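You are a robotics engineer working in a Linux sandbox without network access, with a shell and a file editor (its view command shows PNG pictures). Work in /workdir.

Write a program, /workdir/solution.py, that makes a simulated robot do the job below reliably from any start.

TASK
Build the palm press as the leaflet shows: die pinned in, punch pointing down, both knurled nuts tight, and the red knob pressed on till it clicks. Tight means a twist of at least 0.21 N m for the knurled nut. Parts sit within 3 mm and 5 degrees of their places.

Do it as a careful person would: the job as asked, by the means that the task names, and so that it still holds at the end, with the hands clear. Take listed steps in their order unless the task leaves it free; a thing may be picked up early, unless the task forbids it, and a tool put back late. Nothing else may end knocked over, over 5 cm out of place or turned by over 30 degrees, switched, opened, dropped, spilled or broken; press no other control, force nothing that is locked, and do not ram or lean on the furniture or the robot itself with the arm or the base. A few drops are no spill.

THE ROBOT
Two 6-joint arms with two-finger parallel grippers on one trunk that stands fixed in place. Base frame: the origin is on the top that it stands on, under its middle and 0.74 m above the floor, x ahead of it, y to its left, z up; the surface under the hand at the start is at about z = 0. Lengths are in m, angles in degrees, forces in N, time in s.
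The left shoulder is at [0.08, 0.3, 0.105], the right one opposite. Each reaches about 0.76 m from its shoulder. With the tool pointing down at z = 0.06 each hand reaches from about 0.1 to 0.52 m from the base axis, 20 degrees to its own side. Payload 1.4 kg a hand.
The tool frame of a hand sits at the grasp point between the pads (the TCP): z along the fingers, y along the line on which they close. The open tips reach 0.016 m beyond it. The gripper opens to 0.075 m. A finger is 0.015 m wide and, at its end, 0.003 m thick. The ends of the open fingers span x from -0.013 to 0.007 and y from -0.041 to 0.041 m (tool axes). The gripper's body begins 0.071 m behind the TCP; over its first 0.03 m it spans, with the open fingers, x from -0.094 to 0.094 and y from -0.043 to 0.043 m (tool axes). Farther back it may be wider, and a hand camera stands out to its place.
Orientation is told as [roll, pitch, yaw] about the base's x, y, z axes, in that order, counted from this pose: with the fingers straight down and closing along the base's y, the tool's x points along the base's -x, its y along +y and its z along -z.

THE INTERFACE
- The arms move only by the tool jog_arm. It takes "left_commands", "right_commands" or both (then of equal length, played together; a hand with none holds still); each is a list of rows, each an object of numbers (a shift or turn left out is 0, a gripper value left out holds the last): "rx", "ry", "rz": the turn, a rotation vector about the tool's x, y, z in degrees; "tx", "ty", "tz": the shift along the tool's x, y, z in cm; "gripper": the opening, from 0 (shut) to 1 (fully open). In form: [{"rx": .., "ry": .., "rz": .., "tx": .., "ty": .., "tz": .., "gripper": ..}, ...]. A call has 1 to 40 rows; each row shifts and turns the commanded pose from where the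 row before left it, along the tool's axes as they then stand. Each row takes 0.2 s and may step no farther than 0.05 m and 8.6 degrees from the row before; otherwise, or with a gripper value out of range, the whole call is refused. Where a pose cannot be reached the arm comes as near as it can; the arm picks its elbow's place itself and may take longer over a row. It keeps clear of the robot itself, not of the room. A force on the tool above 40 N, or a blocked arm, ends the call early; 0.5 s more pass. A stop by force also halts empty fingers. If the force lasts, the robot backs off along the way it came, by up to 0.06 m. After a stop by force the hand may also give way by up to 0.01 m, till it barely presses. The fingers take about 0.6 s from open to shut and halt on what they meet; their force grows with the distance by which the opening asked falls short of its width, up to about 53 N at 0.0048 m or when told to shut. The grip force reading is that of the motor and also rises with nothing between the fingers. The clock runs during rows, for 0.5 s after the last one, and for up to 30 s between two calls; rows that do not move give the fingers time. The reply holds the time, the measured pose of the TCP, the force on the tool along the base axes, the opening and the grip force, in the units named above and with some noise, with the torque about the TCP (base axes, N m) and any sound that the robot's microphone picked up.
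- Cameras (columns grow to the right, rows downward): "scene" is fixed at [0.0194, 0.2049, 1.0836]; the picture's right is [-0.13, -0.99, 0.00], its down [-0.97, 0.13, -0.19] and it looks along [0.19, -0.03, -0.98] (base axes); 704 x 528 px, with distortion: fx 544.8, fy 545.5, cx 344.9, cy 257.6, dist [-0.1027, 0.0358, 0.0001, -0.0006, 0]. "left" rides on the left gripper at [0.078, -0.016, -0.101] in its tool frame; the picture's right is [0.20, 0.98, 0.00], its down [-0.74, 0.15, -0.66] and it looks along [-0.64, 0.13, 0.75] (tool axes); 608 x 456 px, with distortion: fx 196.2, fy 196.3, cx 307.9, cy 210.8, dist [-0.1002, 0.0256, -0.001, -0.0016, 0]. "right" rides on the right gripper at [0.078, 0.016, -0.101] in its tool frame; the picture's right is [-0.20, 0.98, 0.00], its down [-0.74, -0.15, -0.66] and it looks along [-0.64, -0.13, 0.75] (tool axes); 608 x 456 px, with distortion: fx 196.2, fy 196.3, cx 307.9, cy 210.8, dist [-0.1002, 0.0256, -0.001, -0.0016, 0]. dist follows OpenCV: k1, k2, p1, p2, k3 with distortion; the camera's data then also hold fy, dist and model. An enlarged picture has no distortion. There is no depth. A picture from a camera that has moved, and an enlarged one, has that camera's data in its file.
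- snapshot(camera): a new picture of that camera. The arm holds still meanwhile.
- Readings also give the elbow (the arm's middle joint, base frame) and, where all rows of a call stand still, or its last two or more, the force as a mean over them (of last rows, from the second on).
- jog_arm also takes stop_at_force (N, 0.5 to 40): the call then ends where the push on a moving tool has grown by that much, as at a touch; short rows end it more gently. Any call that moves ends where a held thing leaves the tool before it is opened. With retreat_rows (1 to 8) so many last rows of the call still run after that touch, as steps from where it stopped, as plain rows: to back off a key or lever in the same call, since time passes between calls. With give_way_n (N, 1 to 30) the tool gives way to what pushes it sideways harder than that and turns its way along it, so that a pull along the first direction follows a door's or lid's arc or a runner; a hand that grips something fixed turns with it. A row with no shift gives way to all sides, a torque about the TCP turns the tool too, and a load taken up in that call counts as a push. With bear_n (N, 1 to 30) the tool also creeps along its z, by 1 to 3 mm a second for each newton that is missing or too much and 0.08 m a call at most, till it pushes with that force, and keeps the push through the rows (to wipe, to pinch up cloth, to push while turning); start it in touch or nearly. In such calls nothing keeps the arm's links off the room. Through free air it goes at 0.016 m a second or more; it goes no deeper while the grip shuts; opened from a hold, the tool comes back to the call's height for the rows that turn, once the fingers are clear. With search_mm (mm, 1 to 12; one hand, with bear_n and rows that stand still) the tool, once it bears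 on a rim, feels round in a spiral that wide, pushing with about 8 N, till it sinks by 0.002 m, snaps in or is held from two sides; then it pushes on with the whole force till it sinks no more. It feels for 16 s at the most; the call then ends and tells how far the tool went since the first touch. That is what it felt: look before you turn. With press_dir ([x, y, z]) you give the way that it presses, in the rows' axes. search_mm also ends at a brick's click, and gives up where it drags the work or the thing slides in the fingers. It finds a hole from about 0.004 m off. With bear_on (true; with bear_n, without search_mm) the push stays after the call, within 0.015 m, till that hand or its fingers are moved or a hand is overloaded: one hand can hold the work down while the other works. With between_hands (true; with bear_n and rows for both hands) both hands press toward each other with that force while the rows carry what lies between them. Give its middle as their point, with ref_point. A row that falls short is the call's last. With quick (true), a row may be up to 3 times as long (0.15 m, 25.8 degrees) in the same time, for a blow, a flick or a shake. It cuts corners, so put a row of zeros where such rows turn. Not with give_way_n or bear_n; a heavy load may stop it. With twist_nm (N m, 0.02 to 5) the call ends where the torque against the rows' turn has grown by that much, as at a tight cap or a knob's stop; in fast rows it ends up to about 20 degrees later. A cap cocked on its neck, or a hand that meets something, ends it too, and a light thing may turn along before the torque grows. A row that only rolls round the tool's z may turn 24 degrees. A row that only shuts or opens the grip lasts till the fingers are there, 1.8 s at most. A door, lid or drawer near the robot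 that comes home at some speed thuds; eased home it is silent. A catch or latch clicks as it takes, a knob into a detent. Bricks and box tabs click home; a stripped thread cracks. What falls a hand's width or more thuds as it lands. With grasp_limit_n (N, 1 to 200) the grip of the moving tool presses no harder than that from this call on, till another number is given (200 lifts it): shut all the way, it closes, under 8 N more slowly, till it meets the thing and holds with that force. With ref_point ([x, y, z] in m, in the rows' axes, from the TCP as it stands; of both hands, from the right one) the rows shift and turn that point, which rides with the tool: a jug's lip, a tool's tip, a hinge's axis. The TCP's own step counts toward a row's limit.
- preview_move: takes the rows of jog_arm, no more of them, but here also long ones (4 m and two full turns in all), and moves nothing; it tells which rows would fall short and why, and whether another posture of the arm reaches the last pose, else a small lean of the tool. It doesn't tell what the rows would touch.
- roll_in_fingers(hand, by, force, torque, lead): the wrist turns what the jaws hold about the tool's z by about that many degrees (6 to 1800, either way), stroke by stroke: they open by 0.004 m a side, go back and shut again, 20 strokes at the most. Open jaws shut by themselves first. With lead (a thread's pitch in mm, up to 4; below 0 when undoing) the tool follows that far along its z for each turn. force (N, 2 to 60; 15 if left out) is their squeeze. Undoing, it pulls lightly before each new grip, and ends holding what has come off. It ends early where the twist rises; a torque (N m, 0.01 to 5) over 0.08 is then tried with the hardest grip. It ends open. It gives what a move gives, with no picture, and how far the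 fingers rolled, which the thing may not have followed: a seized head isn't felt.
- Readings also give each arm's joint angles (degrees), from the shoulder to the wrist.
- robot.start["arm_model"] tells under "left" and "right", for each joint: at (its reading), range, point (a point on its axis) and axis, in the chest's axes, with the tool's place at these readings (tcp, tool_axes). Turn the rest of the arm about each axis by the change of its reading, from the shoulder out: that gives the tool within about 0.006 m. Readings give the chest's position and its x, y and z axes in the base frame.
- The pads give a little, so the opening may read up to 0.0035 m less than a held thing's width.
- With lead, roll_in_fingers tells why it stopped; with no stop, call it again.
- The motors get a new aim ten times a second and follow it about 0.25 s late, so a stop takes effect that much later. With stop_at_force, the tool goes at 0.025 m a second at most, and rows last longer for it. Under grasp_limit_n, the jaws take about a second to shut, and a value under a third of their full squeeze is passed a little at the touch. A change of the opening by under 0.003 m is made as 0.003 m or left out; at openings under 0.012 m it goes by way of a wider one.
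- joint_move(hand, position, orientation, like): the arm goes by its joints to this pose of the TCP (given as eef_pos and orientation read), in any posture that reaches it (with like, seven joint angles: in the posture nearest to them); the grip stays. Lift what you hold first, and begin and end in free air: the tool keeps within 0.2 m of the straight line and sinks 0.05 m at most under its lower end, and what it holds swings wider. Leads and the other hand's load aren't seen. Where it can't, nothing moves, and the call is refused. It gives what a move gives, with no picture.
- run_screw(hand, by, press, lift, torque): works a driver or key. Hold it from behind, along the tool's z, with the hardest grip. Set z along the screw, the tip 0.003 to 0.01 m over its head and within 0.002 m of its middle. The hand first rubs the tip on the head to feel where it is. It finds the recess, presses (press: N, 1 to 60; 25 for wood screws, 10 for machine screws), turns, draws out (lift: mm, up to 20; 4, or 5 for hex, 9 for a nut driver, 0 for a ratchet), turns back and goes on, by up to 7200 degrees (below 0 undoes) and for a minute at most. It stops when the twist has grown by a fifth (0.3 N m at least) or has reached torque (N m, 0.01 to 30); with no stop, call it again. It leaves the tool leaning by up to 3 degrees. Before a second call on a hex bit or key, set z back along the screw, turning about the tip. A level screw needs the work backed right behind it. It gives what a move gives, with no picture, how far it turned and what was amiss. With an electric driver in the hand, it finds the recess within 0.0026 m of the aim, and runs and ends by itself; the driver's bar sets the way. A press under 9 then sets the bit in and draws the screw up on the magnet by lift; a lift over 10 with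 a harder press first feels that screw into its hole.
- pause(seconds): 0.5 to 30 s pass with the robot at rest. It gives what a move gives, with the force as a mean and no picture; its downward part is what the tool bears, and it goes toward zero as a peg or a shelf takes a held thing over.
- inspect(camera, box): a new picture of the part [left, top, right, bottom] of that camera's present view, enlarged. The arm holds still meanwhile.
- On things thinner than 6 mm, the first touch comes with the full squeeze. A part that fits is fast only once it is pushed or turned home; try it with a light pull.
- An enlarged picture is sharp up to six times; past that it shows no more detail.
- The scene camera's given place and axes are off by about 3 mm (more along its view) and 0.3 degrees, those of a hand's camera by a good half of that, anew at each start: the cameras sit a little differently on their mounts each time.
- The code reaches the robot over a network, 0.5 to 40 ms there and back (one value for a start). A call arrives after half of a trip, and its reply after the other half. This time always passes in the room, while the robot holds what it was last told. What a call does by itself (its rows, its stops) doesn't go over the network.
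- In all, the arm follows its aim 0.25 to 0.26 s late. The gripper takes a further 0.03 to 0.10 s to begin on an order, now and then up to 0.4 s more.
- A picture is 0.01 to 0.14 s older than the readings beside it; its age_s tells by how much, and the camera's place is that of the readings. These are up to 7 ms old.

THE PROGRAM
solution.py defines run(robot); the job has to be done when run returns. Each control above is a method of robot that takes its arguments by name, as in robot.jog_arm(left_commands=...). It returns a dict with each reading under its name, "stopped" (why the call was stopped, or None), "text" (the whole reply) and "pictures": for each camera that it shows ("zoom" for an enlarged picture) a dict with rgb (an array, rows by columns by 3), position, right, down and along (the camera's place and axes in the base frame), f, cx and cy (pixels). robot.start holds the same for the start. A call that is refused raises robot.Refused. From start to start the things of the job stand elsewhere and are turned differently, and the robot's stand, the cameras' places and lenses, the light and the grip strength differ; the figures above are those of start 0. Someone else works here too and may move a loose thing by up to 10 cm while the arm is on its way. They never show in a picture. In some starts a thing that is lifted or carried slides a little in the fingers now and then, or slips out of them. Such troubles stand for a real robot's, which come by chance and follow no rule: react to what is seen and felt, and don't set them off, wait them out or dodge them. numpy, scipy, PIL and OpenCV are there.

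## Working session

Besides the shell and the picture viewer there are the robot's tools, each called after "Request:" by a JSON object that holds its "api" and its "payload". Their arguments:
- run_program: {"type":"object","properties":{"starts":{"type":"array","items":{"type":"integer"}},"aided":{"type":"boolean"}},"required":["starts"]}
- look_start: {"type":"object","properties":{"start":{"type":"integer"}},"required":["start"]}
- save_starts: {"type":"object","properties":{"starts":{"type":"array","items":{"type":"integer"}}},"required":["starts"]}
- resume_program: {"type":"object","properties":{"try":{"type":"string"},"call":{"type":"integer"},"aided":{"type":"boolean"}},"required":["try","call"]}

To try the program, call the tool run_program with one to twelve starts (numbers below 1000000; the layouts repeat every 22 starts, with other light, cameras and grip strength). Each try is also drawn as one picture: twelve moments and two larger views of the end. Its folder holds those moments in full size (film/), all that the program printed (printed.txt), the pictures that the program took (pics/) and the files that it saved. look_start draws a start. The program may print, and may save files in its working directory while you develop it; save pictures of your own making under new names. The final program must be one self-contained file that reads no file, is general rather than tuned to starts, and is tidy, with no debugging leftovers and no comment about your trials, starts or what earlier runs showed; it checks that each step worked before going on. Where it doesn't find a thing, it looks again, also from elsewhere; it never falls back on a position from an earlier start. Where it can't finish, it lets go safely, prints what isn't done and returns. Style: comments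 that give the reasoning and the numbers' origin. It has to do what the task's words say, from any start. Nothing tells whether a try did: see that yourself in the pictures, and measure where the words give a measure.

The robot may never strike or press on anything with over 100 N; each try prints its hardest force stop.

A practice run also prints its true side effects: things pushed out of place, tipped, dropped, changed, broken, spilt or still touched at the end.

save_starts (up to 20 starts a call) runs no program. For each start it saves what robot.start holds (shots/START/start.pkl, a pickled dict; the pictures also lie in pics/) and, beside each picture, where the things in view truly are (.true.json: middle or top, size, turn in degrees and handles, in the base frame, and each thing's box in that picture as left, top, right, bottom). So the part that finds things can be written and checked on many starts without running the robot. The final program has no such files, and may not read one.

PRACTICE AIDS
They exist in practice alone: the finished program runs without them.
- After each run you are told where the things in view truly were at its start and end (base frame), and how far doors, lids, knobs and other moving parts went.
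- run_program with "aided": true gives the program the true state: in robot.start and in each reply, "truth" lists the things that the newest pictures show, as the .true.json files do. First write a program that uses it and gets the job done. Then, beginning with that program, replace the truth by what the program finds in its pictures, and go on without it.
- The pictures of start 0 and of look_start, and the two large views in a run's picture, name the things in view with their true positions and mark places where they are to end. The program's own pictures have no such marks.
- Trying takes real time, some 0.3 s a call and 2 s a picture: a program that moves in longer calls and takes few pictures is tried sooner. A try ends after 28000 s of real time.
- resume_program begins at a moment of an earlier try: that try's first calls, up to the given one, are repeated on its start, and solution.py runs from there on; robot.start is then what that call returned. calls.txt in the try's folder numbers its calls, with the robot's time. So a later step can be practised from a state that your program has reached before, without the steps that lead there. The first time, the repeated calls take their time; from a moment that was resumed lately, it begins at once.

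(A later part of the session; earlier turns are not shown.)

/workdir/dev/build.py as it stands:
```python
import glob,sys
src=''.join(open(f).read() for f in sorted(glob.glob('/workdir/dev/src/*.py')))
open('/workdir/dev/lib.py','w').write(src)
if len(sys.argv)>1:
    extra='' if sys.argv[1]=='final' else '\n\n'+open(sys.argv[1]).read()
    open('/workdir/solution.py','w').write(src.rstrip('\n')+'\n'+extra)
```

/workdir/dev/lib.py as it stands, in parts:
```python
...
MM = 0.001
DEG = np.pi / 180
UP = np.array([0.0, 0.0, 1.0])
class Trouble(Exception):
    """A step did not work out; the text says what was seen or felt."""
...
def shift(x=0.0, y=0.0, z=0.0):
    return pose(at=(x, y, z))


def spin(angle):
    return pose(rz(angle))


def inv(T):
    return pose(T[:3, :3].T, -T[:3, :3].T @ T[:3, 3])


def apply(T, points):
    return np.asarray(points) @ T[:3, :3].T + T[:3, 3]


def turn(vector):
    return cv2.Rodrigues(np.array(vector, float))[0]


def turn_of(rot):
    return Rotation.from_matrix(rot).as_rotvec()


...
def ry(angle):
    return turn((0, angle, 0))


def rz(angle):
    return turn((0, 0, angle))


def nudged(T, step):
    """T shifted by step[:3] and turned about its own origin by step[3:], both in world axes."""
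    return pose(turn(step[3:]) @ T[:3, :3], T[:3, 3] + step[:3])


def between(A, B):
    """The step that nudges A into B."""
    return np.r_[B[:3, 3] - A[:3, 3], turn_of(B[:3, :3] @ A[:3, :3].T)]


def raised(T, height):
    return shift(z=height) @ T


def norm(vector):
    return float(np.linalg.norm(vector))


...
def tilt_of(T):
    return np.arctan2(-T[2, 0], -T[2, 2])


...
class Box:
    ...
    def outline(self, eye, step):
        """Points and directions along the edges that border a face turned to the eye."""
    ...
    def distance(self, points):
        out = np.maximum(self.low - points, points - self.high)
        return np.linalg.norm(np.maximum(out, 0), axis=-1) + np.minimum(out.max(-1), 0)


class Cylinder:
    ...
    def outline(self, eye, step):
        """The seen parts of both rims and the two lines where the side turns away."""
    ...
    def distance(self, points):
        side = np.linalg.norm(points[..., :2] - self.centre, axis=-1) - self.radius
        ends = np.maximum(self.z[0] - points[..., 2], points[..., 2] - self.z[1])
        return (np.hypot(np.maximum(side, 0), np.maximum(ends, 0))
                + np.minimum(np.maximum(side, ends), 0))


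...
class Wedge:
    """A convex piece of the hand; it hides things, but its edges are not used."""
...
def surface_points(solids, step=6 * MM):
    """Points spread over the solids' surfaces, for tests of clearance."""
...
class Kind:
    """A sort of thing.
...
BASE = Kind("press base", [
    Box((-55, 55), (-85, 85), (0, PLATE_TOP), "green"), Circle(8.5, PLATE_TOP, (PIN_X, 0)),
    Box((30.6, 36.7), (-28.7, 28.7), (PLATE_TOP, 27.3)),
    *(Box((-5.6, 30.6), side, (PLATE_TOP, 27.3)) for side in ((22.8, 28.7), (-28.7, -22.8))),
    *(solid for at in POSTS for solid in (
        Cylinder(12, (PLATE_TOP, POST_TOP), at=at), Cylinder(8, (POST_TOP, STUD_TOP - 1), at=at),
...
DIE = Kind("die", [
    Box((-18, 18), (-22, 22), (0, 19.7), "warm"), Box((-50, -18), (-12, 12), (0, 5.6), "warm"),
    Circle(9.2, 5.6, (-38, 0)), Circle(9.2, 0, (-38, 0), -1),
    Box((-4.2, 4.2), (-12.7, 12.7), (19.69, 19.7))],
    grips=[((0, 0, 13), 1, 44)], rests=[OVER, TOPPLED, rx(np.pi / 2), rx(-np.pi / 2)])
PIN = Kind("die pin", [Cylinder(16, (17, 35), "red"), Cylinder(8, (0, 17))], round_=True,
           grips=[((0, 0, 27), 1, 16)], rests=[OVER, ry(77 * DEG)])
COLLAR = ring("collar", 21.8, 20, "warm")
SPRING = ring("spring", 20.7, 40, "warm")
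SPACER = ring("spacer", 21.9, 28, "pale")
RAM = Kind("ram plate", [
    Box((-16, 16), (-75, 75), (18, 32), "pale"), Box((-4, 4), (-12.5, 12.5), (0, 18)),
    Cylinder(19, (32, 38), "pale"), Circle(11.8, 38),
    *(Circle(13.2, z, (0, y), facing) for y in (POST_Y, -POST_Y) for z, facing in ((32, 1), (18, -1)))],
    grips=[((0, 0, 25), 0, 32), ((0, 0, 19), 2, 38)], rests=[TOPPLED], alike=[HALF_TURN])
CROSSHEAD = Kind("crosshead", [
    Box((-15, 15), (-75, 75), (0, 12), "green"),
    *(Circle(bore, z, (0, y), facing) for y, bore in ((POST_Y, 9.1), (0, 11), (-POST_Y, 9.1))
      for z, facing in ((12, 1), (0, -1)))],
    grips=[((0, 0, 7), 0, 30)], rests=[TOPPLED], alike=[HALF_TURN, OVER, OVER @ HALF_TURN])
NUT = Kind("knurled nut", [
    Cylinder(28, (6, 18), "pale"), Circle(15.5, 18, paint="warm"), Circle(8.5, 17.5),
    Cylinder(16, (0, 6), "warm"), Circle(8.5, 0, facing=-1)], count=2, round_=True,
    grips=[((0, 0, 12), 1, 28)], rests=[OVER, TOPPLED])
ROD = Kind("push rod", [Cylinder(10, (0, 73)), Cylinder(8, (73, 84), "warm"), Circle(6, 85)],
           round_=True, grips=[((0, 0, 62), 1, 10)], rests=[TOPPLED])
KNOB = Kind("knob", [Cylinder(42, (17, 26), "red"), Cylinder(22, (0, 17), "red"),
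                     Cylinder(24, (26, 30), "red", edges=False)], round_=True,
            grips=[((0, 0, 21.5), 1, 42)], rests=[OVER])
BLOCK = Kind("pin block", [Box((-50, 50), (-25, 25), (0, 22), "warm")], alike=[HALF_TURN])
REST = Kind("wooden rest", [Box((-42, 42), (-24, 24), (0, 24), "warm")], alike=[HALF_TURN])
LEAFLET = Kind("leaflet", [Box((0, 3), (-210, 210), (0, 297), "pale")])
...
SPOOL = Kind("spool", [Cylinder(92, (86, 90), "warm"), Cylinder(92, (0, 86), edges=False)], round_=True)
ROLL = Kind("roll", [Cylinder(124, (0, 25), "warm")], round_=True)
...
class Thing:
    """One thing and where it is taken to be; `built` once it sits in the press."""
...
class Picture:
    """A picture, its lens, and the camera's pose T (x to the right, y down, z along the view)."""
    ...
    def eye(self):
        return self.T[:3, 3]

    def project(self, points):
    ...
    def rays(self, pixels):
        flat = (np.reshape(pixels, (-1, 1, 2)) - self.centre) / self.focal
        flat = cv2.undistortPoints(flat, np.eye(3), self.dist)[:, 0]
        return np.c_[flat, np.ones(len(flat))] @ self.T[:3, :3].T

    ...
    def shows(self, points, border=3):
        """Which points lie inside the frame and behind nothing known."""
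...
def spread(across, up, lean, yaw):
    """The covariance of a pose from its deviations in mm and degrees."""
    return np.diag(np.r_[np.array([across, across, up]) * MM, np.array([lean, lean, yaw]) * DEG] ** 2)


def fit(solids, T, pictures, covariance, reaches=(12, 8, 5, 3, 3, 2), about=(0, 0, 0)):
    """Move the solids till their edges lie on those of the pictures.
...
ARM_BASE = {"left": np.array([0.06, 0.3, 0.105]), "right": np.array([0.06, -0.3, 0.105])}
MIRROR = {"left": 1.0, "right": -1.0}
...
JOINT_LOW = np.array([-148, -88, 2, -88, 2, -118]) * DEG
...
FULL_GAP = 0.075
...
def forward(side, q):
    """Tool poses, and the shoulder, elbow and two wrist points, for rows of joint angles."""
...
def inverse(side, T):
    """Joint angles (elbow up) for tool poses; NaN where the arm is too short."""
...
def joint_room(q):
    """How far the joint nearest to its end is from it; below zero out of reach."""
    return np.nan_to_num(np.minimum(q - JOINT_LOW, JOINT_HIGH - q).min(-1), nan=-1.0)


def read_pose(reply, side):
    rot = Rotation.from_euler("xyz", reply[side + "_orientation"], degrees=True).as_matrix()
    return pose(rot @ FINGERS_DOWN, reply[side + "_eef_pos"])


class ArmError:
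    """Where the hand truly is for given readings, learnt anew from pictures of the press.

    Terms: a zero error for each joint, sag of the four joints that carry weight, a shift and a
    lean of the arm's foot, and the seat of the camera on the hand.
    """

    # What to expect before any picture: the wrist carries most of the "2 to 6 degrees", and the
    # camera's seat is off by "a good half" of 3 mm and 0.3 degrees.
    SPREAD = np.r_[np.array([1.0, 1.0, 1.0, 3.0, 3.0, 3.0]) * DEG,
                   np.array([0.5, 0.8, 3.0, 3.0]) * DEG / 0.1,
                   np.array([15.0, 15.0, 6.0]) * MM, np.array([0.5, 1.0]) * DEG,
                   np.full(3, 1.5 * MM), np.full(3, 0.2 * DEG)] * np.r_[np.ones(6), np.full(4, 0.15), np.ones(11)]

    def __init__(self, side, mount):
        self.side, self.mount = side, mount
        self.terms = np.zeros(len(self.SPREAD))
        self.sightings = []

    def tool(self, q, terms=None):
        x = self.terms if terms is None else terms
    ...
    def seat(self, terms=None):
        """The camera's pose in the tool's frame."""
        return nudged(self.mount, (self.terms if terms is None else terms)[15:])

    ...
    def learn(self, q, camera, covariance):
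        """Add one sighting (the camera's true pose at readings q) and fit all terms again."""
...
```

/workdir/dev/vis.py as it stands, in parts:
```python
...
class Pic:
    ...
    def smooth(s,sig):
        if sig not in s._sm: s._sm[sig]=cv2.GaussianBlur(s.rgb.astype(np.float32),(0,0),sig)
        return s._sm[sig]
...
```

View /workdir/view/a.png

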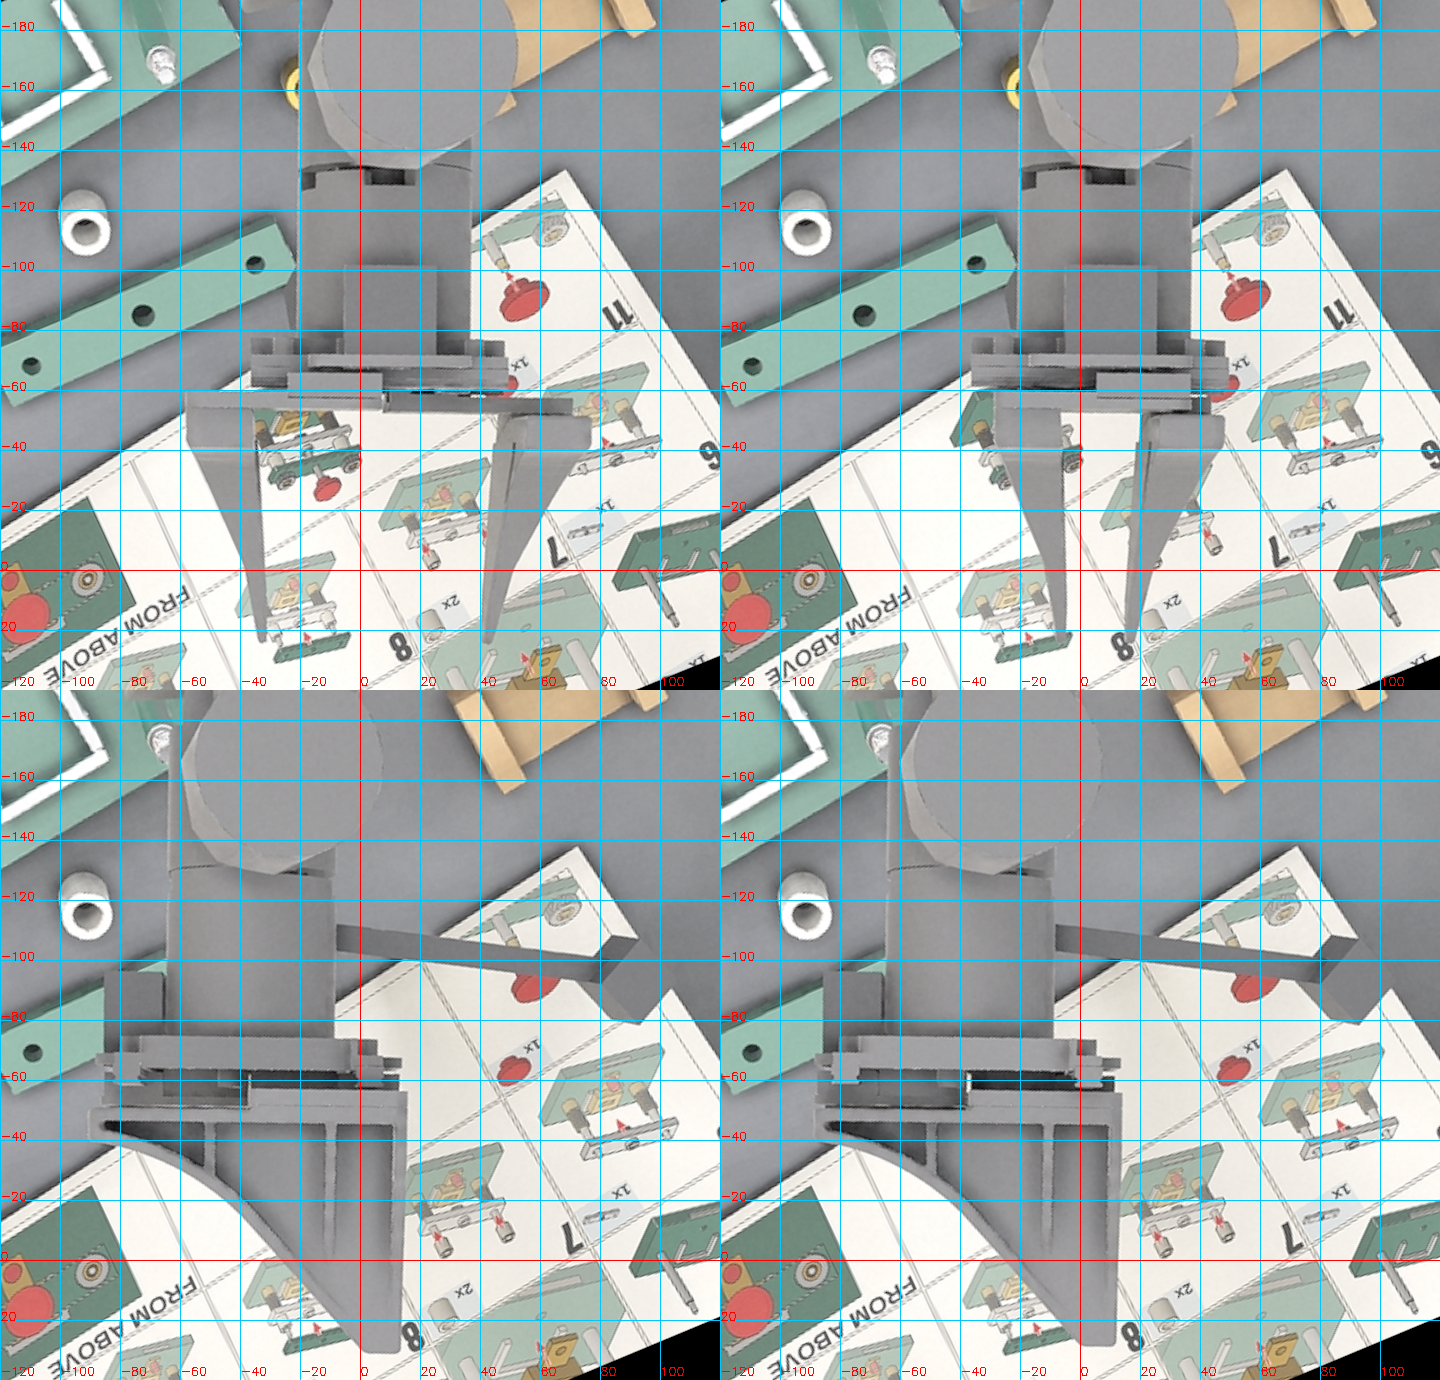

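```bash
cd /workdir/dev; python3 - <<'E'
s=open('src/40_arm.py').read()
s=s.replace('''                   np.array([0.5, 0.8, 3.0, 3.0]) * DEG / 0.1,
''','''                   np.array([0.75, 1.2, 4.5, 4.5]) * DEG,
''').replace(''' * np.r_[np.ones(6), np.full(4, 0.15), np.ones(11)]''','')
s=s.replace('''    return np.nan_to_num(np.minimum(q - JOINT_LOW''','''    return np.nan_to_num(np.minimum(q - JOINT_LOW''')
open('src/40_arm.py','w').write(s)
E
cat > src/45_hand.py <<'E'


# ---------------------------------------------------------------- the hand's shape (tool frame)
# From the robot's description, with the wedge of the fingers measured in pictures of the hand.

TIP_DEPTH = 16 * MM


def finger(sign):
    """One finger, in two convex pieces, with its pad in the plane y = 0."""
    def piece(*profile):
        return Wedge([(x, sign * y, z) for x, z in profile
                      for y in (0, np.interp(z, (-48, 0, 16), (26, 8, 3)))])
    return [piece((7, 16), (-7, 16), (-46, -30), (-62, -48), (-62, -64), (7, -64), (7, -48)),
            piece((-46, -30), (-96, -52), (-96, -64), (-46, -64), (-46, -48))]


FINGERS = {sign: finger(sign) for sign in (1, -1)}
FINGER_SKIN = {sign: surface_points(pieces) for sign, pieces in FINGERS.items()}
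HAND_BODY = [Box((-96, 8), (-43, 43), (-88, -64)), Box((-96, -70), (-15, 15), (-110, -88)),
             Cylinder(58, (-140, -88), at=(-44, 0))]


def camera_mount(side):
    y = -16 * MIRROR[side]
    return [Box((63, 96), (y - 14, y + 14), (-122, -88)),
            Wedge([(x, middle + dy, z + dz) for x, middle, z in ((-15, 0, -120), (78, y, -110))
                   for dy in (-5, 5) for dz in (-5, 5)])]


BODY_SKIN = {side: surface_points(HAND_BODY + camera_mount(side), 7 * MM) for side in MIRROR}
LINK_RADIUS = 0.045


def hand_skin(side, gap):
    return np.vstack([FINGER_SKIN[sign] + [0, sign * gap / 2, 0] for sign in FINGERS]
                     + [BODY_SKIN[side]])


def link_points(joints):
    """Centres of the balls that stand for the upper arm, the forearm and the wrist."""
    share = np.linspace(0, 1, 7)[:, None]
    return np.concatenate([joints[:, k, None] + share * (joints[:, k + 1] - joints[:, k])[:, None]
                           for k in range(3)], axis=1)


# ---------------------------------------------------------------- cameras and arms

class Camera:
    def __init__(self, robot, name):
        self.robot, self.name = robot, name
        self.lens = Picture(robot.start["pictures"][name])

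    def place(self, picture):
        """Give the picture the best known pose of the camera."""
        return picture

    def view(self):
        """The camera's whole field as it is now, without taking a picture."""
        return self.place(self.lens)

    def snapshot(self):
        return self.place(Picture(self.robot.snapshot(camera=self.name)["pictures"][self.name]))

    def enlarge(self, low, high):
        """The part of the field between two pixels, but enlarged no more than the sharp six times."""
        size = self.lens.size
        half = np.minimum(np.maximum((high - low) / 2, size / 12), size / 2)
        middle = np.clip((low + high) / 2, half, size - half)
        box = [int(v) for v in np.r_[middle - half, middle + half]]
        return self.place(Picture(self.robot.inspect(camera=self.name, box=box)["pictures"]["zoom"]))

    def look(self, points, border=8):
        """An enlarged picture of these points and `border` pixels round them."""
        pixels = np.clip(self.view().project(points), 0, self.lens.size)
        return self.enlarge(pixels.min(0) - border, pixels.max(0) + border)


class Arm(Camera):
    """One arm with its hand and camera. Poses here are true poses, not readings."""

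    def __init__(self, robot, side):
        super().__init__(robot, side)
        self.side, self.gap, self.held, self.grip = side, FULL_GAP, None, None
        self.take_readings(robot.start)
        self.command = read_pose(robot.start, side)
        self.error = ArmError(side, inv(self.command) @ self.lens.read)
        self.fix = np.eye(4)    # what the last picture showed beyond self.error, good near here
        # Friction: a joint moves only once its command leads it by bias +- slack. These are
        # first guesses; both are learnt from each free move.
        self.bias, self.slack = np.zeros(6), np.array([0.3, 0.55, 0.45, 0.6, 0.45, 0.4]) * DEG

    def take_readings(self, reply):
        self.reply = reply
        self.q = inverse(self.side, read_pose(reply, self.side))[0]
        self.opening = reply[self.side + "_finger_gap"]

    @property
    def pose(self):
        return self.fix @ self.error.tool(self.q)[0]

    @property
    def lead(self):
        return inverse(self.side, self.command)[0] - self.q

    def joints(self, T):
        return self.error.joints(inv(self.fix) @ T)

    def place(self, picture):
        # A picture's own camera data tell the posture more finely than the rounded readings do.
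        picture.q = self.q if picture is self.lens else inverse(
            self.side, picture.read @ inv(self.error.mount))[0]
        tool = self.fix @ self.error.tool(picture.q)[0]
        picture.T = tool @ self.error.seat()
        picture.hiders = [(HAND_BODY, tool)] + [
            (pieces, tool @ shift(y=sign * (self.opening / 2 - MM))) for sign, pieces in FINGERS.items()]
        return picture

    def send(self, aims, gaps=None, **options):
        """Command these joint angles, one row each. Returns why the robot stopped, if it did."""
        rows, now = [], self.command
        for k, T in enumerate(forward(self.side, aims)[0]):
            step = inv(now) @ T
            pieces = int(max(norm(step[:3, 3]) / 0.048, norm(turn_of(step[:3, :3])) / (8.4 * DEG))) + 1
            for piece in range(pieces):
                goal = nudged(now, between(now, T) / (pieces - piece))
                step, now = inv(now) @ goal, goal
                numbers = np.r_[step[:3, 3] * 100, turn_of(step[:3, :3]) / DEG]
                row = dict(zip(("tx", "ty", "tz", "rx", "ry", "rz"), map(float, numbers)))
                if gaps is not None:
                    self.gap = float(np.clip(gaps[k], 0, FULL_GAP))
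                    row["gripper"] = self.gap / FULL_GAP
                rows.append((row, goal))
        for first in range(0, len(rows), 40):
            batch = rows[first:first + 40]
            self.take_readings(self.robot.jog_arm(
                **{self.side + "_commands": [row for row, _ in batch]}, **options))
            self.command = batch[-1][1]
            why = self.reply["stopped"] or ("out of reach" if "out of reach" in self.reply["text"] else None)
            if why:
                self.command = read_pose(self.reply, self.side)
                return why
        return None

    def with_lead(self, path, free=True):
        """Commands that take the joints along `path` in spite of their friction."""
        q, lead, aims = self.q, self.lead, []
        for goal in path:
            way = np.where(np.abs(goal - q) > 0.04 * DEG, goal - q, 0)
            sense, beyond = np.sign(way), (lead - self.bias) * np.sign(way)
            # A joint that already pushes the right way keeps its lead, so that errors add up
            # till it moves. One that turns back takes up most of its slack, but not all.
            pushing = (beyond > 0.6 * self.slack) & ((np.abs(way) < 1.5 * DEG) | (not free))
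            taken_up = np.where(np.abs(way) < 0.5 * DEG, 0.6, 0.85) * self.slack
            lead = np.where((sense == 0) | pushing, lead, self.bias + sense * taken_up)
            q = q + way
            aims.append(q + lead)
        return np.array(aims)

    def follow(self, path, gaps=None, free=True):
        """Move through rows of joint angles; `free` says that the hand touches nothing."""
        path = np.atleast_2d(path)
        if joint_room(path).min() < 0:
            raise Trouble(f"the {self.side} arm cannot reach there")
        before = np.vstack([self.q, path])[max(0, len(path) - 3)]
        why = self.send(self.with_lead(path, free), gaps)
        if why:
            raise Trouble(f"the {self.side} arm stopped: {why}")
        if free:
            moved = np.abs(self.q - before) > 0.25 * DEG
            sense = np.sign(self.q - before)
            surprise = np.where(moved, self.lead - self.bias - sense * self.slack, 0)
            surprise = np.clip(surprise, -DEG, DEG)
            self.bias += 0.4 * surprise
            self.slack = np.clip(self.slack + 0.1 * sense * surprise, 0.1 * DEG, 1.5 * DEG)

    def line(self, T, step=12 * MM, gap=None, free=True):
        """Move the tool straight to T."""
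        start = self.pose
        way = between(start, T)
        n = int(max(norm(way[:3]) / step, norm(way[3:]) / (5 * DEG))) + 1
        path = self.joints([nudged(start, way * (k + 1) / n) for k in range(n)])
        self.follow(path, None if gap is None else np.full(n, gap), free)

    def settle(self, T, within, points=((0, 0, 0),), tries=8):
        """Nudge the joints till these points of the tool lie within so much of their places.

        Friction leaves each nudge about 0.6 mm off at random, but the arm stays where it stops.
        """
        for _ in range(tries):
            off = apply(self.pose, points) - apply(T, points)
            if np.linalg.norm(off * [1, 1, 0.6], axis=1).max() < within:
                return
            self.follow(self.joints(T))

    def set_gap(self, gap, speed=10 * MM):
        """Move the fingers by at most `speed` a row, with the arm still."""
        n = int(abs(gap - self.opening) / speed) + 1
        gaps = np.r_[np.linspace(self.opening, gap, n + 1)[1:], gap]
        self.send(np.tile(inverse(self.side, self.command), (n + 1, 1)), gaps)

    def reset_command(self):
        """In free air: make the robot's commanded pose known again after a stop."""
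        self.command = read_pose(self.reply, self.side)
        self.take_readings(self.robot.joint_move(
            hand=self.side, position=self.reply[self.side + "_eef_pos"],
            orientation=self.reply[self.side + "_orientation"],
            like=self.reply[self.side + "_joint angles"]))
E
cat > src/50_table.py <<'E'


# ---------------------------------------------------------------- keeping clear of things

ROOMY = 30 * MM     # clearances are told up to this much
# The camera mast leans back from its foot at the origin; each arm stands on a foot of its own.
FIXTURES = [Thing(Kind("mast foot", [Cylinder(110, (0, 45)), Cylinder(75, (0, 130))]), np.eye(4)),
            Thing(Kind("mast", [Cylinder(60, (0, 700))]), pose(ry(-15 * DEG), (0, 0, 0.08)))]
ARM_FOOT = Kind("arm foot", [Cylinder(90, (0, 140))])
ARM_LINK = Kind("arm link", [Cylinder(2 * LINK_RADIUS / MM, (-30, 290))])


def link_things(joints):
    """The upper arm and the forearm as things to keep clear of."""
    ways = (joints[1:3] - joints[:2]) / np.linalg.norm(joints[1:3] - joints[:2], axis=1)[:, None]
    return [Thing(ARM_LINK, pose(Rotation.align_vectors([way], [UP])[0].as_matrix(), start))
            for way, start in zip(ways, joints)]


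def nearest(points, things, cap=ROOMY):
    """For each row of points (rows by points by 3), the least distance to any of the things."""
    least = np.full(len(points), cap)
    low, high = points.min(1) - cap, points.max(1) + cap
    for thing in things:
        corners = thing.corners
        rows = np.flatnonzero(((low < corners.max(0)) & (high > corners.min(0))).all(1))
        if len(rows):
            row, column = np.nonzero(((points[rows] > corners.min(0) - cap)
                                      & (points[rows] < corners.max(0) + cap)).all(2))
            if len(row):
                np.minimum.at(least, rows[row], thing.distance(points[rows[row], column]))
    return least


def carried(tools, points):
    """Points of the tool's frame, for each of the tool poses."""
    return points @ tools[:, :3, :3].transpose(0, 2, 1) + tools[:, None, :3, 3]


class Table:
    """What is known to stand on the table, and both arms."""

    def __init__(self, robot):
        self.arms = [Arm(robot, side) for side in MIRROR]
        self.scene = Camera(robot, "scene")
        self.things, self.base = [], None

    def standing(self, *but):
        """The things that no hand holds."""
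        return [thing for thing in self.things
                if thing not in but and all(thing is not arm.held for arm in self.arms)]

    def clearance(self, arm, q, gap, things, load=None):
        """For rows of joint angles: how far the arm, and a load (tool-frame points), keep clear."""
        q = np.atleast_2d(q)
        tools, joints = arm.fix @ arm.error.tool(q), forward(arm.side, q)[1]
        skin = hand_skin(arm.side, gap)
        points = carried(tools, skin if load is None else np.vstack([skin, load]))
        feet = {a: Thing(ARM_FOOT, pose(at=(ARM_BASE[a.side] + a.error.terms[10:13]) * [1, 1, 0]))
                for a in self.arms}
        other = next(a for a in self.arms if a is not arm)
        around = things + FIXTURES + [feet[other]] + link_things(forward(other.side, other.q)[1][0])
        least = np.minimum(nearest(points, around + [feet[arm]]), points[..., 2].min(1))
        links = link_points(joints) + arm.error.terms[10:13]
        least = np.minimum(least, nearest(links, around, ROOMY + LINK_RADIUS) - LINK_RADIUS)
        # The hand against its own upper arm.
        upper = links[:, :7, None] - points[:, None, ::8]
        return np.minimum(least, np.linalg.norm(upper, axis=3).min((1, 2)) - LINK_RADIUS)

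    def route(self, arm, goal, gap):
        """Rows of joint angles from here to `goal` that keep 20 mm clear, less only at the ends."""
        things = self.standing()
        load = None if arm.held is None else apply(arm.grip, arm.held.kind.skin)
        ends = self.clearance(arm, [arm.q, goal], gap, things, load)
        # Detours go toward a posture with the hand drawn in and lifted over the press.
        lifted = [np.r_[q[0], np.array([-5, 80, 75, 90]) * DEG, q[5]] for q in (arm.q, goal)]
        random = np.random.default_rng(0)
        for attempt in range(150):
            share = (0, 0.15, 0.3, 0.5, 0.75, 1)[attempt] if attempt < 6 else random.uniform(0, 1, (2, 6))
            stops = np.array([arm.q, goal]) + share * (np.array(lifted) - [arm.q, goal])
            if attempt >= 6:
                stops += random.normal(0, 10 * DEG * min(attempt / 40, 2), (2, 6))
            if attempt and joint_room(stops).min() < 3 * DEG:
                continue
            path = rows_through(arm.side, np.vstack([arm.q, stops, goal]))
            places = forward(arm.side, np.vstack([arm.q, path]))[0][:, :3, 3]
            gone = np.cumsum(np.linalg.norm(np.diff(places, axis=0), axis=1))
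            need = np.minimum(ends[0] + 0.2 * gone, ends[1] + 0.2 * (gone[-1] - gone)) - 3 * MM
            if (self.clearance(arm, path, gap, things, load) > np.minimum(need, 20 * MM)).all():
                return path
        raise Trouble(f"no free way for the {arm.side} arm")

    def travel(self, arm, q, gap=None):
        """Take the arm to joint angles q through free air; an empty hand sets its gap on the way."""
        arm.fix = np.eye(4)
        path = self.route(arm, q, max(arm.opening, gap or 0))
        arm.follow(path, None if gap is None else np.full(len(path), gap))


def rows_through(side, stops):
    """Joint angles along straight pieces between stops: 25 mm or 7 degrees a row, eased at the ends."""
    fine = np.vstack([np.linspace(a, b, 20) for a, b in zip(stops, stops[1:])])
    T = forward(side, fine)[0]
    moves = np.linalg.norm(np.diff(T[:, :3, 3], axis=0), axis=1) / (25 * MM)
    turns = np.linalg.norm(turn_of(T[1:, :3, :3] @ T[:-1, :3, :3].transpose(0, 2, 1)), axis=1) / (7 * DEG)
    gone = np.r_[0, np.cumsum(np.maximum(moves, turns) + 1e-9)]
    n = int(gone[-1]) + 3
    pace = np.cumsum(np.minimum(np.minimum(np.arange(n) + 1, n - np.arange(n)) / 2.5, 1))
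    return np.column_stack([np.interp(pace / pace[-1] * gone[-1], gone, joint) for joint in fine.T])
E
python3 build.py; python3 - <<'E'
import sys;sys.path.insert(0,'/workdir/dev')
from lib import *
np.set_printoptions(precision=3,suppress=True,linewidth=200)
print(len(hand_skin('left',.03)))
for q in ([0,-5,80,75,90,0],[0,0,80,75,90,0],[0,-10,75,85,90,0],[0,-10,70,80,90,0],[0,10,60,80,90,0],[0,0,60,85,90,0]):
    T,j=forward('left',np.array(q)*DEG);print(q,T[0,:3,3],tilt_of(T[0])/DEG,j[0,1:].ravel())
E
```

```text
2255
[0, -5, 80, 75, 90, 0] [0.36  0.3   0.259] 29.999999999999996 [0.057 0.3   0.368 0.278 0.3   0.489 0.315 0.3   0.425]
[0, 0, 80, 75, 90, 0] [0.373 0.3   0.234] 25.0 [0.08  0.3   0.369 0.311 0.3   0.471 0.342 0.3   0.404]
[0, -10, 75, 85, 90, 0] [0.313 0.3   0.293] 29.99999999999999 [0.034 0.3   0.365 0.231 0.3   0.523 0.268 0.3   0.459]
[0, -10, 70, 80, 90, 0] [0.337 0.3   0.327] 40.00000000000001 [0.034 0.3   0.365 0.216 0.3   0.539 0.264 0.3   0.483]
[0, 10, 60, 80, 90, 0] [0.418 0.3   0.275] 30.000000000000004 [0.126 0.3   0.365 0.336 0.3   0.505 0.373 0.3   0.441]
[0, 0, 60, 85, 90, 0] [0.364 0.3   0.321] 35.0 [0.08  0.3   0.369 0.262 0.3   0.543 0.305 0.3   0.483]
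```

```bash
cd /workdir/dev; sed -i 's/np.array(\[-5, 80, 75, 90\]) \* DEG/LIFTED/' src/50_table.py
python3 - <<'E'
s=open('src/50_table.py').read()
s=s.replace('''ARM_FOOT = ''','''LIFTED = np.array([-12, 75, 82, 90]) * DEG      # joints 2 to 5: hand drawn in, 0.3 m high
ARM_FOOT = ''',1).replace("        # Detours go toward a posture with the hand drawn in and lifted over the press.\n","        # Detours go toward the lifted posture, and at random if that is not enough.\n")
open('src/50_table.py','w').write(s)
E
python3 - <<'E'
import sys;sys.path.insert(0,'/workdir/dev')
from lib import *
import pickle
np.set_printoptions(precision=2,suppress=True,linewidth=200)
# table colour per camera, and whether exposure is the same in zooms
for k in range(24):
    s=pickle.load(open(f'/workdir/shots/{k}/start.pkl','rb'));o=[]
    for c in('scene','left','right'):
        p=Picture(s['pictures'][c]);g=np.stack(np.meshgrid(np.arange(.1,.45,.01),np.arange(-.5,.5,.01),[0]),-1).reshape(-1,3)
        g=g[p.shows(g)];u=p.project(g).astype(int);v=p.smooth[u[:,1],u[:,0]];o+=[np.median(v,0).round(),np.percentile(v[:,1],[20,80]).round()]
    print(k,*o)
LG=pickle.load(open('/workdir/runs/009_start0/log.pkl','rb'))
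for e in LG: print(e['side'],e['name'],np.median(e['r']['pictures']['zoom']['rgb'].reshape(-1,3),0),end=';')
E
```

```text
0 [88. 89. 91.] [ 78. 106.] [ 93.  96. 100.] [ 85. 105.] [ 91.  96. 101.] [ 87. 108.]
1 [70. 67. 64.] [58. 77.] [106. 106. 102.] [ 97. 114.] [89. 87. 83.] [74. 94.]
2 [91. 92. 94.] [ 75. 139.] [106. 109. 112.] [ 96. 120.] [85. 87. 95.] [ 80. 103.]
3 [60. 65. 69.] [58. 71.] [113. 117. 117.] [107. 128.] [74. 75. 76.] [68. 84.]
4 [72. 75. 76.] [68. 90.] [115. 114. 113.] [102. 123.] [91. 92. 93.] [ 80. 108.]
5 [88. 86. 83.] [78. 99.] [93. 86. 82.] [71. 97.] [79. 76. 75.] [71. 82.]
6 [90. 91. 89.] [ 78. 114.] [109. 112. 109.] [ 99. 120.] [129. 123. 121.] [110. 141.]
7 [ 96. 103. 112.] [ 93. 113.] [ 94.  99. 109.] [ 91. 107.] [ 71.  85. 100.] [75. 91.]
8 [92. 90. 90.] [ 73. 101.] [92. 92. 95.] [ 83. 100.] [128. 135. 144.] [120. 143.]
9 [85. 86. 86.] [76. 98.] [95. 93. 91.] [ 84. 100.] [101. 106. 111.] [ 96. 110.]
10 [48. 49. 51.] [45. 54.] [122. 113. 111.] [103. 118.] [85. 82. 81.] [73. 88.]
11 [64. 62. 60.] [54. 77.] [97. 97. 98.] [ 88. 105.] [78. 73. 70.] [66. 87.]
12 [80. 80. 77.] [71. 88.] [104.  98.  95.] [ 87. 103.] [71. 71. 70.] [59. 81.]
13 [72. 66. 63.] [58. 77.] [90. 85. 82.] [77. 93.] [71. 67. 66.] [61. 76.]
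14 [69. 74. 79.] [ 63. 115.] [96. 95. 97.] [ 81. 104.] [104. 103. 104.] [ 79. 133.]
15 [85. 76. 69.] [ 61. 134.] [82. 81. 82.] [73. 91.] [76. 78. 79.] [ 66. 172.]
16 [46. 47. 46.] [42. 54.] [89. 89. 91.] [81. 93.] [86. 86. 84.] [77. 98.]
17 [63. 65. 67.] [ 55. 108.] [87. 88. 92.] [76. 97.] [65. 66. 69.] [61. 78.]
18 [67. 73. 79.] [65. 80.] [114. 117. 122.] [104. 126.] [77. 83. 90.] [73. 89.]
19 [95. 93. 89.] [ 82. 104.] [120. 118. 109.] [110. 123.] [ 97. 101.  96.] [ 87. 113.]
20 [97. 98. 97.] [ 83. 122.] [98. 96. 97.] [ 85. 105.] [74. 74. 76.] [70. 82.]
21 [70. 75. 83.] [62. 97.] [ 85.  99. 109.] [ 82. 110.] [100. 101. 110.] [ 92. 110.]
22 [94. 90. 85.] [ 79. 105.] [112. 111. 109.] [ 96. 123.] [79. 77. 76.] [69. 86.]
23 [79. 77. 75.] [66. 97.] [65. 66. 66.] [59. 70.] [63. 62. 61.] [53. 71.]
left collar [115. 118. 125.];left collar [106. 108. 113.];left collar [114. 116. 122.];left post [ 93. 104. 109.];left post [81. 85. 89.];left post [108. 116. 120.];left cross [111. 118. 125.];right nut [128. 135. 141.];right nut [123. 130. 136.];right nut [133. 140. 147.];right spacer [112. 118. 124.];right spacer [127. 134. 140.];right spacer [129. 135. 140.];right knob [134. 129. 135.];right pin [124. 129. 135.];right pin [131. 137. 144.];right rod [139. 147. 151.];right rod [149. 158. 162.];right rodtip [151. 161. 169.];right post [107. 122. 126.];right post [196. 195. 192.];
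```

```bash
cd /workdir/dev; cat > src/35_colours.py <<'E'


# ---------------------------------------------------------------- finding things by their colour

def ramp(value, low, high):
    return np.clip((value - low) / (high - low), 0, 1)


def table_colour(picture):
    """The table is grey, so its median colour in a wide picture gives the light's cast."""
    grid = np.mgrid[0.1:0.45:0.02, -0.5:0.5:0.02, 0:1].reshape(3, -1).T
    columns, rows = picture.project(grid[picture.shows(grid)]).astype(int).T
    return np.median(picture.smooth[rows, columns] if len(rows) > 20
                     else picture.smooth.reshape(-1, 3), axis=0)


def paints(image, grey):
    """For each pixel, how surely it is red, warm (brass, yellow, wood) or green: 0 to 1."""
    r, g, b = np.moveaxis(np.log(image * (grey.mean() / grey).astype(np.float32) + 12), 2, 0)
    red = ramp(r - g, 0.35, 0.55) * ramp((r - g) - (g - b), 0.15, 0.35)
    return {"red": red, "warm": ramp(r - b, 0.25, 0.45) * ramp(g - b, 0.12, 0.25) * (1 - red),
            "green": ramp(g - r, 0.12, 0.25) * ramp(g - b, -0.08, 0.0)}


def stencil(kind, T, picture, scale, paint):
    """Where the kind shows this paint, and where it shows at all, in a picture shrunk by `scale`.

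    Also returns the place of the stencil's top left corner in that picture.
    """
    solids = [s for s in kind.solids if s.paint or not isinstance(s, Circle)]
    shapes = [(picture.project(apply(T, s.corners)) + 0.5) * scale - 0.5 for s in solids]
    corner = np.floor(np.vstack(shapes).min(0)).astype(int) - 4
    width, height = np.minimum(np.vstack(shapes).max(0) - corner + 5, 1000).astype(int)
    painted, whole = np.zeros((2, height, width), np.uint8)
    for solid, shape in zip(solids, shapes):
        hull = cv2.convexHull(((shape - corner) * 16).astype(np.int32))
        cv2.fillConvexPoly(whole, hull, 1, shift=4)
        if solid.paint == paint:
            cv2.fillConvexPoly(painted, hull, 1, shift=4)
    return painted, whole, corner


def slide(painted, whole, paint_map):
    """The best place for a stencil: paint under it, none in a band round it. Returns merit, corner."""
    band = cv2.dilate(whole, np.ones((7, 7), np.uint8)) - cv2.dilate(whole, np.ones((3, 3), np.uint8))
    template = (painted / max(painted.sum(), 1) - band / max(band.sum(), 1)).astype(np.float32)
    height, width = template.shape
    padded = cv2.copyMakeBorder(paint_map, height, height, width, width, cv2.BORDER_CONSTANT)
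    _, merit, _, at = cv2.minMaxLoc(cv2.matchTemplate(padded, template, cv2.TM_CCORR))
    return merit, np.array(at) - [width, height]
E
cat > src/60_survey.py <<'E'


# ---------------------------------------------------------------- learning the arms' errors

PLATE_CORNERS = BASE.solids[0].corners


def sight_base(table, arm, pictures, loose=False):
    """Measure the camera's true pose against the press base, and learn from it.

    `loose` is for the first pictures, when the camera may still be several degrees off.
    """
    base, picture = table.base.T, pictures[0]
    starts = [base]
    if loose:
        green = cv2.resize(paints(picture.smooth, arm.grey)["green"], None, fx=0.2, fy=0.2,
                           interpolation=cv2.INTER_AREA)
        for _ in range(2):
            painted, whole, corner = stencil(BASE, base, picture, 0.2, "green")
            middle = picture.project(base[:3, 3])
            old, new = picture.rays([middle, middle + (slide(painted, whole, green)[1] - corner) / 0.2])
            swing = turn(np.cross(old, new) / norm(old) / norm(new))
            base = pose(swing, picture.eye - swing @ picture.eye) @ base
        starts = [nudged(base, np.r_[0, 0, 0, new / norm(new) * roll * DEG]) for roll in (0, -4, 4)]
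    reaches = (20, 14, 10, 8, 5, 4, 3, 2) if loose else (10, 6, 4, 3, 2)
    prior = spread(15, 15, 5, 5) if loose else spread(3, 3, 1, 1)
    seen, agreement, covariance = max((fit(BASE.solids, start, pictures, prior, reaches)
                                       for start in starts), key=lambda result: result[1])
    if agreement < 0.4:
        return False
    camera = table.base.T @ inv(seen) @ picture.T
    # The fit's uncertainty is about the base's origin; carry it over to the camera.
    lever = np.eye(6)
    lever[:3, 3:] = np.cross(np.eye(3), picture.eye - seen[:3, 3]).T
    arm.error.learn(picture.q, camera, lever @ covariance @ lever.T)
    arm.last = (agreement, between(picture.T, camera), picture, seen)
    return True


def calibrate(table, arm):
    """Look at the base from postures that differ in every joint."""
    toward = np.arctan2(*(table.base.T[:3, 3] - ARM_BASE[arm.side])[1::-1])
    learnt = 0
    # Heading (from the line to the base), tilt, the tool's distance from the base, its height.
    for heading, tilt, back, height in ((0, 25, 60, 230), (-45, 30, 40, 240), (-85, 15, 0, 220),
                                        (-20, 45, 100, 220), (20, 20, 130, 210), (50, 35, 40, 230),
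                                        (90, 15, 30, 215), (10, 25, -10, 215)):
        heading = toward + heading * DEG
        at = table.base.T[:3, 3] + rz(heading) @ [-back * MM, 0, height * MM]
        # The wrist bends only so far: lean the hand outward till the arm reaches the pose.
        poses = [nudged(hand(at, heading, tilt * DEG), np.r_[0, 0, 0, rz(toward) @ [0, -lean * DEG, 0]])
                 for lean in range(0, 40, 5)]
        q = arm.error.joints(poses)
        q = q[joint_room(q) > 4 * DEG][:1]
        if len(q) and table.clearance(arm, q, FULL_GAP, table.standing())[0] > 25 * MM:
            table.travel(arm, q[0])
            picture = arm.look(table.base.corners, 25 if learnt < 3 else 10)
            learnt += sight_base(table, arm, [picture], loose=learnt < 3)
            yield
    if learnt < 4:
        raise Trouble(f"the {arm.side} hand's camera does not make out the press base")
E
python3 - <<'E'
s=open('/workdir/dev/src/45_hand.py').read()
s=s.replace('''        self.lens = Picture(robot.start["pictures"][name])
''','''        self.lens = Picture(robot.start["pictures"][name])
        self.grey = table_colour(self.lens)
''')
open('/workdir/dev/src/45_hand.py','w').write(s)
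E
cat > aid.py <<'E'
# ---- development helpers
import pickle,time,json,os,sys,traceback
np.set_printoptions(precision=2,suppress=True,linewidth=220)
NAMES={'brass die':DIE,'red die pin':PIN,'brass collar':COLLAR,'yellow press spring':SPRING,'white spacer':SPACER,'ram plate':RAM,'green crosshead':CROSSHEAD,'knurled nut':NUT,'push rod':ROD,'red palm knob':KNOB,'pin block':BLOCK,'wooden rest':REST,'leaflet':LEAFLET,'press base':BASE}
def from_truth(t):
    k=NAMES.get(t['name'])
    if k is None:
        k=SPOOL if 'spool' in t['name'] else ROLL if 'roll' in t['name'] or 'webbing' in t['name'] else None
        if k is None: return None
    yaw=t['yaw']*DEG+(0 if k in(BLOCK,REST) else np.pi/2);c=np.array(t['centre'])
    if k is LEAFLET: return Thing(k,shift(c[0],c[1])@spin(yaw)@shift(-.029)@k.rests[0])
    return Thing(k,pose(rz(yaw),c-rz(yaw)@k.middle))
def true_things(reply): return [x for x in map(from_truth,reply['truth']) if x]
def drawn(pic,items,scale=1):
    im=cv2.resize(pic.rgb[...,::-1],None,fx=scale,fy=scale,interpolation=cv2.INTER_CUBIC)
    for solids,T in items:
        for u in outline(solids,T,pic,3)[1]: cv2.circle(im,tuple(np.round(((u+.5)*scale-.5)*16).astype(int)),8,(255,0,255),-1,cv2.LINE_AA,4)
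    return im
def mm(d): return np.r_[d[:3]*1000,d[3:]/DEG]
E
cat > build.py <<'E'
import glob,sys
src=''.join(open(f).read() for f in sorted(glob.glob('/workdir/dev/src/*.py')))
aid=open('/workdir/dev/aid.py').read()
open('/workdir/dev/lib.py','w').write(src+'\n\n'+aid)
if len(sys.argv)>1:
    extra='' if sys.argv[1]=='final' else '\n\n'+aid+'\n\n'+open(sys.argv[1]).read()
    open('/workdir/solution.py','w').write(src.rstrip('\n')+'\n'+extra)
E
cat > t_cal.py <<'E'
def run(robot):
    t0=time.time()
    tb=Table(robot);tb.things=true_things(robot.start);tb.base=next(t for t in tb.things if t.kind is BASE)
    tb.things.append(Thing(LEAFLET,shift(.53,.16)@LEAFLET.rests[0]))
    for a in tb.arms:
        tb.travel(a,np.r_[-40*DEG,LIFTED,0])
    for a in tb.arms:
        for k,_ in enumerate(calibrate(tb,a)):
            ag,d,pic,seen=a.last
            print(a.side,k,'t %.0f'%a.reply['t'],'q',a.q/DEG,'ag %.2f'%ag,'off',mm(d),'pic-q',mm(between(forward(a.side,a.q)[0][0],forward(a.side,pic.q)[0][0])))
            cv2.imwrite(f'cal_{a.side}{k}.png',drawn(pic,[(BASE.solids,seen)]))
        x=a.error.terms;print('joints',x[:6]/DEG,'sag',x[6:10]/DEG,'foot',x[10:13]/MM,x[13:15]/DEG,'seat',mm(x[15:]),'bias',a.bias/DEG,'slack',a.slack/DEG)
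        for q,C,W in a.error.sightings: print('   res',mm(between(a.error.tool(q)[0]@a.error.seat(),C)))
        tb.travel(a,np.r_[-40*DEG,LIFTED,0])
    print('real',time.time()-t0)
    pickle.dump([(a.error,a.bias,a.slack,a.command) for a in tb.arms],open('state.pkl','wb')) if False else None
    # stiffness: press the table with shut fingers
    a=tb.arms[1]
    for tilt in(0,20):
        T=hand([.30,-.40,.03],-.3,tilt*DEG);tb.travel(a,a.joints(raised(T,.04))[0],0.);a.line(T);a.settle(T,.5*MM)
        for z in np.arange(.024,-.012,-.003):
            G=raised(T,z-.03);a.send(a.joints(G)+a.bias);print('%.0f'%(z*1000),mm(between(G,a.pose)),'z %.1f'%(a.pose[2,3]*1000),a.reply['right_contact_force'],a.reply['stopped'])
            if a.reply['stopped']:break
        a.line(raised(T,.05),free=False)
E
python3 build.py t_cal.py
```

```text
(no output)
```

Request:
{"api": "run_program", "payload": {"starts": [0], "aided": true}}

```text
start 0: the program ran to its end; ended at 109 s after 80 calls; force stops 0; side effects: none; picture: runs/011_start0/film.png
truly, at the start (base frame, m): brass die middle [0.212, 0.49, 0.01], turned 134.0 degrees; red die pin middle [0.373, -0.069, 0.018], turned -87.0 degrees; ram plate middle [0.198, 0.298, 0.019], turned 155.0 degrees; green crosshead middle [0.432, 0.061, 0.006], turned -96.0 degrees; push rod middle [0.246, -0.13, 0.049], turned -77.0 degrees; brass collar middle [0.164, 0.068, 0.01], turned 163.0 degrees; yellow press spring middle [0.494, 0.399, 0.02], turned -162.0 degrees; white spacer middle [0.402, -0.275, 0.014], turned -38.0 degrees; brass collar middle [0.374, 0.182, 0.01], turned -120.0 degrees; yellow press spring middle [0.261, 0.212, 0.02], turned -46.0 degrees; white spacer middle [0.377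, 0.061, 0.014], turned 76.0 degrees; red palm knob middle [0.383, -0.146, 0.015], turned 59.0 degrees; knurled nut middle [0.141, 0.139, 0.009], turned 172.0 degrees; knurled nut middle [0.149, -0.073, 0.009], turned 158.0 degrees; wooden rest middle [0.405, 0.29, 0.012], turned -90.0 degrees; press base middle [0.285, 0.08, 0.074], turned -90.0 degrees
truly, at the end (base frame, m): brass die middle [0.212, 0.49, 0.01], turned 134.0 degrees; red die pin middle [0.373, -0.069, 0.018], turned -87.0 degrees; ram plate middle [0.198, 0.298, 0.019], turned 155.0 degrees; green crosshead middle [0.432, 0.061, 0.006], turned -96.0 degrees; push rod middle [0.246, -0.13, 0.049], turned -77.0 degrees; brass collar middle [0.164, 0.068, 0.01], turned 163.0 degrees; yellow press spring middle [0.494, 0.399, 0.02], turned -162.0 degrees; white spacer middle [0.402, -0.275, 0.014], turned -38.0 degrees; brass collar middle [0.374, 0.182, 0.01], turned -120.0 degrees; yellow press spring middle [0.261, 0.212, 0.02], turned -46.0 degrees; white spacer middle [0.377, 0.061, 0.014], turned 76.0 degrees; red palm knob middle [0.383, -0.146, 0.015], turned 59.0 degrees; knurled nut middle [0.141, 0.139, 0.009], turned 172.0 degrees; knurled nut middle [0.149, -0.073, 0.009], turned 158.0 degrees; pin block middle [0.24, -0.104, 0.011], turned -77.0 degrees; yellow webbing roll middle [0.625, -0.37, 0.013], turned -90.0 degrees
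.05 -0.04] pic-q [ 0.25  0.6   0.24  0.04 -0.05  0.  ]
joints [-0.72 -0.61 -0.36 -3.3  -0.98  0.61] sag [1.02 0.14 3.17 3.04] foot [-18.04  -0.1    1.22] [-0.6  -0.13] seat [ 1.99 -0.62 -1.44  0.03  0.18  0.04] bias [ 0.   -0.44  0.42 -0.24  0.06 -0.12] slack [0.32 0.58 0.44 0.44 0.36 0.35]
   res [ 1.13  0.01  1.06 -0.08  0.11 -0.14]
   res [ 0.86 -0.27 -0.43  0.07  0.09  0.04]
   res [-0.62 -0.04  0.5  -0.01  0.07  0.29]
   res [-1.01  0.04 -0.28  0.03 -0.09 -0.08]
   res [-0.39  0.24  0.07  0.08 -0.14  0.05]
   res [-0.49  1.46  0.19 -0.19  0.05  0.15]
   res [-0.03 -0.43 -0.06 -0.07 -0.02 -0.09]
   res [ 0.7  -0.35 -1.05  0.12 -0.04 -0.03]
real 37.85123610496521
24 [ 0.83 -1.29  3.07 -0.15 -0.3  -0.06] z 27.1 [1.5, 0.1, 1.8] None
21 [ 0.66 -1.11  4.52 -0.21 -0.49 -0.05] z 25.5 [-0.1, -0.7, 2.0] None
18 [ 1.   -1.25  4.42 -0.21 -0.49 -0.05] z 22.4 [0.4, 0.0, 2.1] None
15 [ 0.33 -1.51  4.29 -0.18 -0.4  -0.15] z 19.3 [1.0, 0.3, 4.4] None
12 [ 0.43 -1.3   7.29 -0.17 -0.4  -0.15] z 19.3 [1.2, -0.8, 6.2] None
9 [ 0.44 -1.09 10.18 -0.18 -0.4  -0.05] z 19.2 [2.0, -0.4, 8.2] None
6 [ 0.55 -0.78 13.28 -0.17 -0.4  -0.05] z 19.3 [1.2, -0.2, 10.8] None
3 [ 0.44 -0.99 16.18 -0.18 -0.4  -0.05] z 19.2 [1.6, -0.5, 12.7] None
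0 [ 0.34 -0.99 19.18 -0.18 -0.4  -0.05] z 19.2 [3.8, -1.0, 13.9] None
-3 [ 0.34 -0.99 22.08 -0.18 -0.4  -0.05] z 19.1 [3.6, -0.3, 15.5] None
-6 [ 0.34 -1.09 25.08 -0.18 -0.4  -0.05] z 19.1 [3.0, -1.1, 18.3] None
-9 [ 0.24 -1.1  27.98 -0.18 -0.4  -0.05] z 19.0 [5.0, -0.9, 20.4] None
-12 [-0.08 -2.15 30.79 -0.19 -0.4  -0.16] z 18.8 [2.9, -0.5, 22.1] None
24 [ 1.23 -0.55  4.01 -0.16 -0.48  0.01] z 28.0 [0.4, -0.3, 2.5] None
21 [ 0.68 -0.39  3.95 -0.1  -0.29 -0.09] z 25.0 [1.2, -0.1, 2.2] None
18 [ 1.13 -0.55  3.35 -0.1  -0.29  0.01] z 21.3 [1.3, 0.6, 2.7] None
15 [ 0.84 -0.78  5.55 -0.1  -0.29 -0.09] z 20.5 [-0.2, 0.7, 4.3] None
12 [ 0.84 -0.78  8.55 -0.1  -0.29 -0.09] z 20.5 [0.2, 0.1, 7.2] None
9 [ 0.84 -0.78 11.34 -0.1  -0.29 -0.09] z 20.3 [-1.2, 0.7, 13.0] None
6 [ 0.93 -0.78 14.37 -0.13 -0.38 -0.09] z 20.4 [-1.6, 1.0, 14.0] None
3 [ 0.83 -0.88 17.37 -0.13 -0.38 -0.09] z 20.4 [-1.2, 1.1, 17.5] None
0 [ 0.93 -0.88 20.27 -0.13 -0.38 -0.09] z 20.3 [-1.2, 1.1, 19.7] None
-3 [ 0.83 -0.99 23.27 -0.13 -0.38 -0.09] z 20.3 [-3.4, 0.6, 23.2] None
-6 [ 0.83 -0.89 26.1  -0.16 -0.48 -0.09] z 20.1 [-4.0, 1.3, 25.3] None
-9 [ 0.17 -0.72 26.66 -0.13 -0.38 -0.09] z 17.7 [-4.5, 1.6, 26.7] None
-12 [ 0.07 -0.72 29.46 -0.13 -0.38 -0.09] z 17.5 [-5.1, 2.5, 30.5] None
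```

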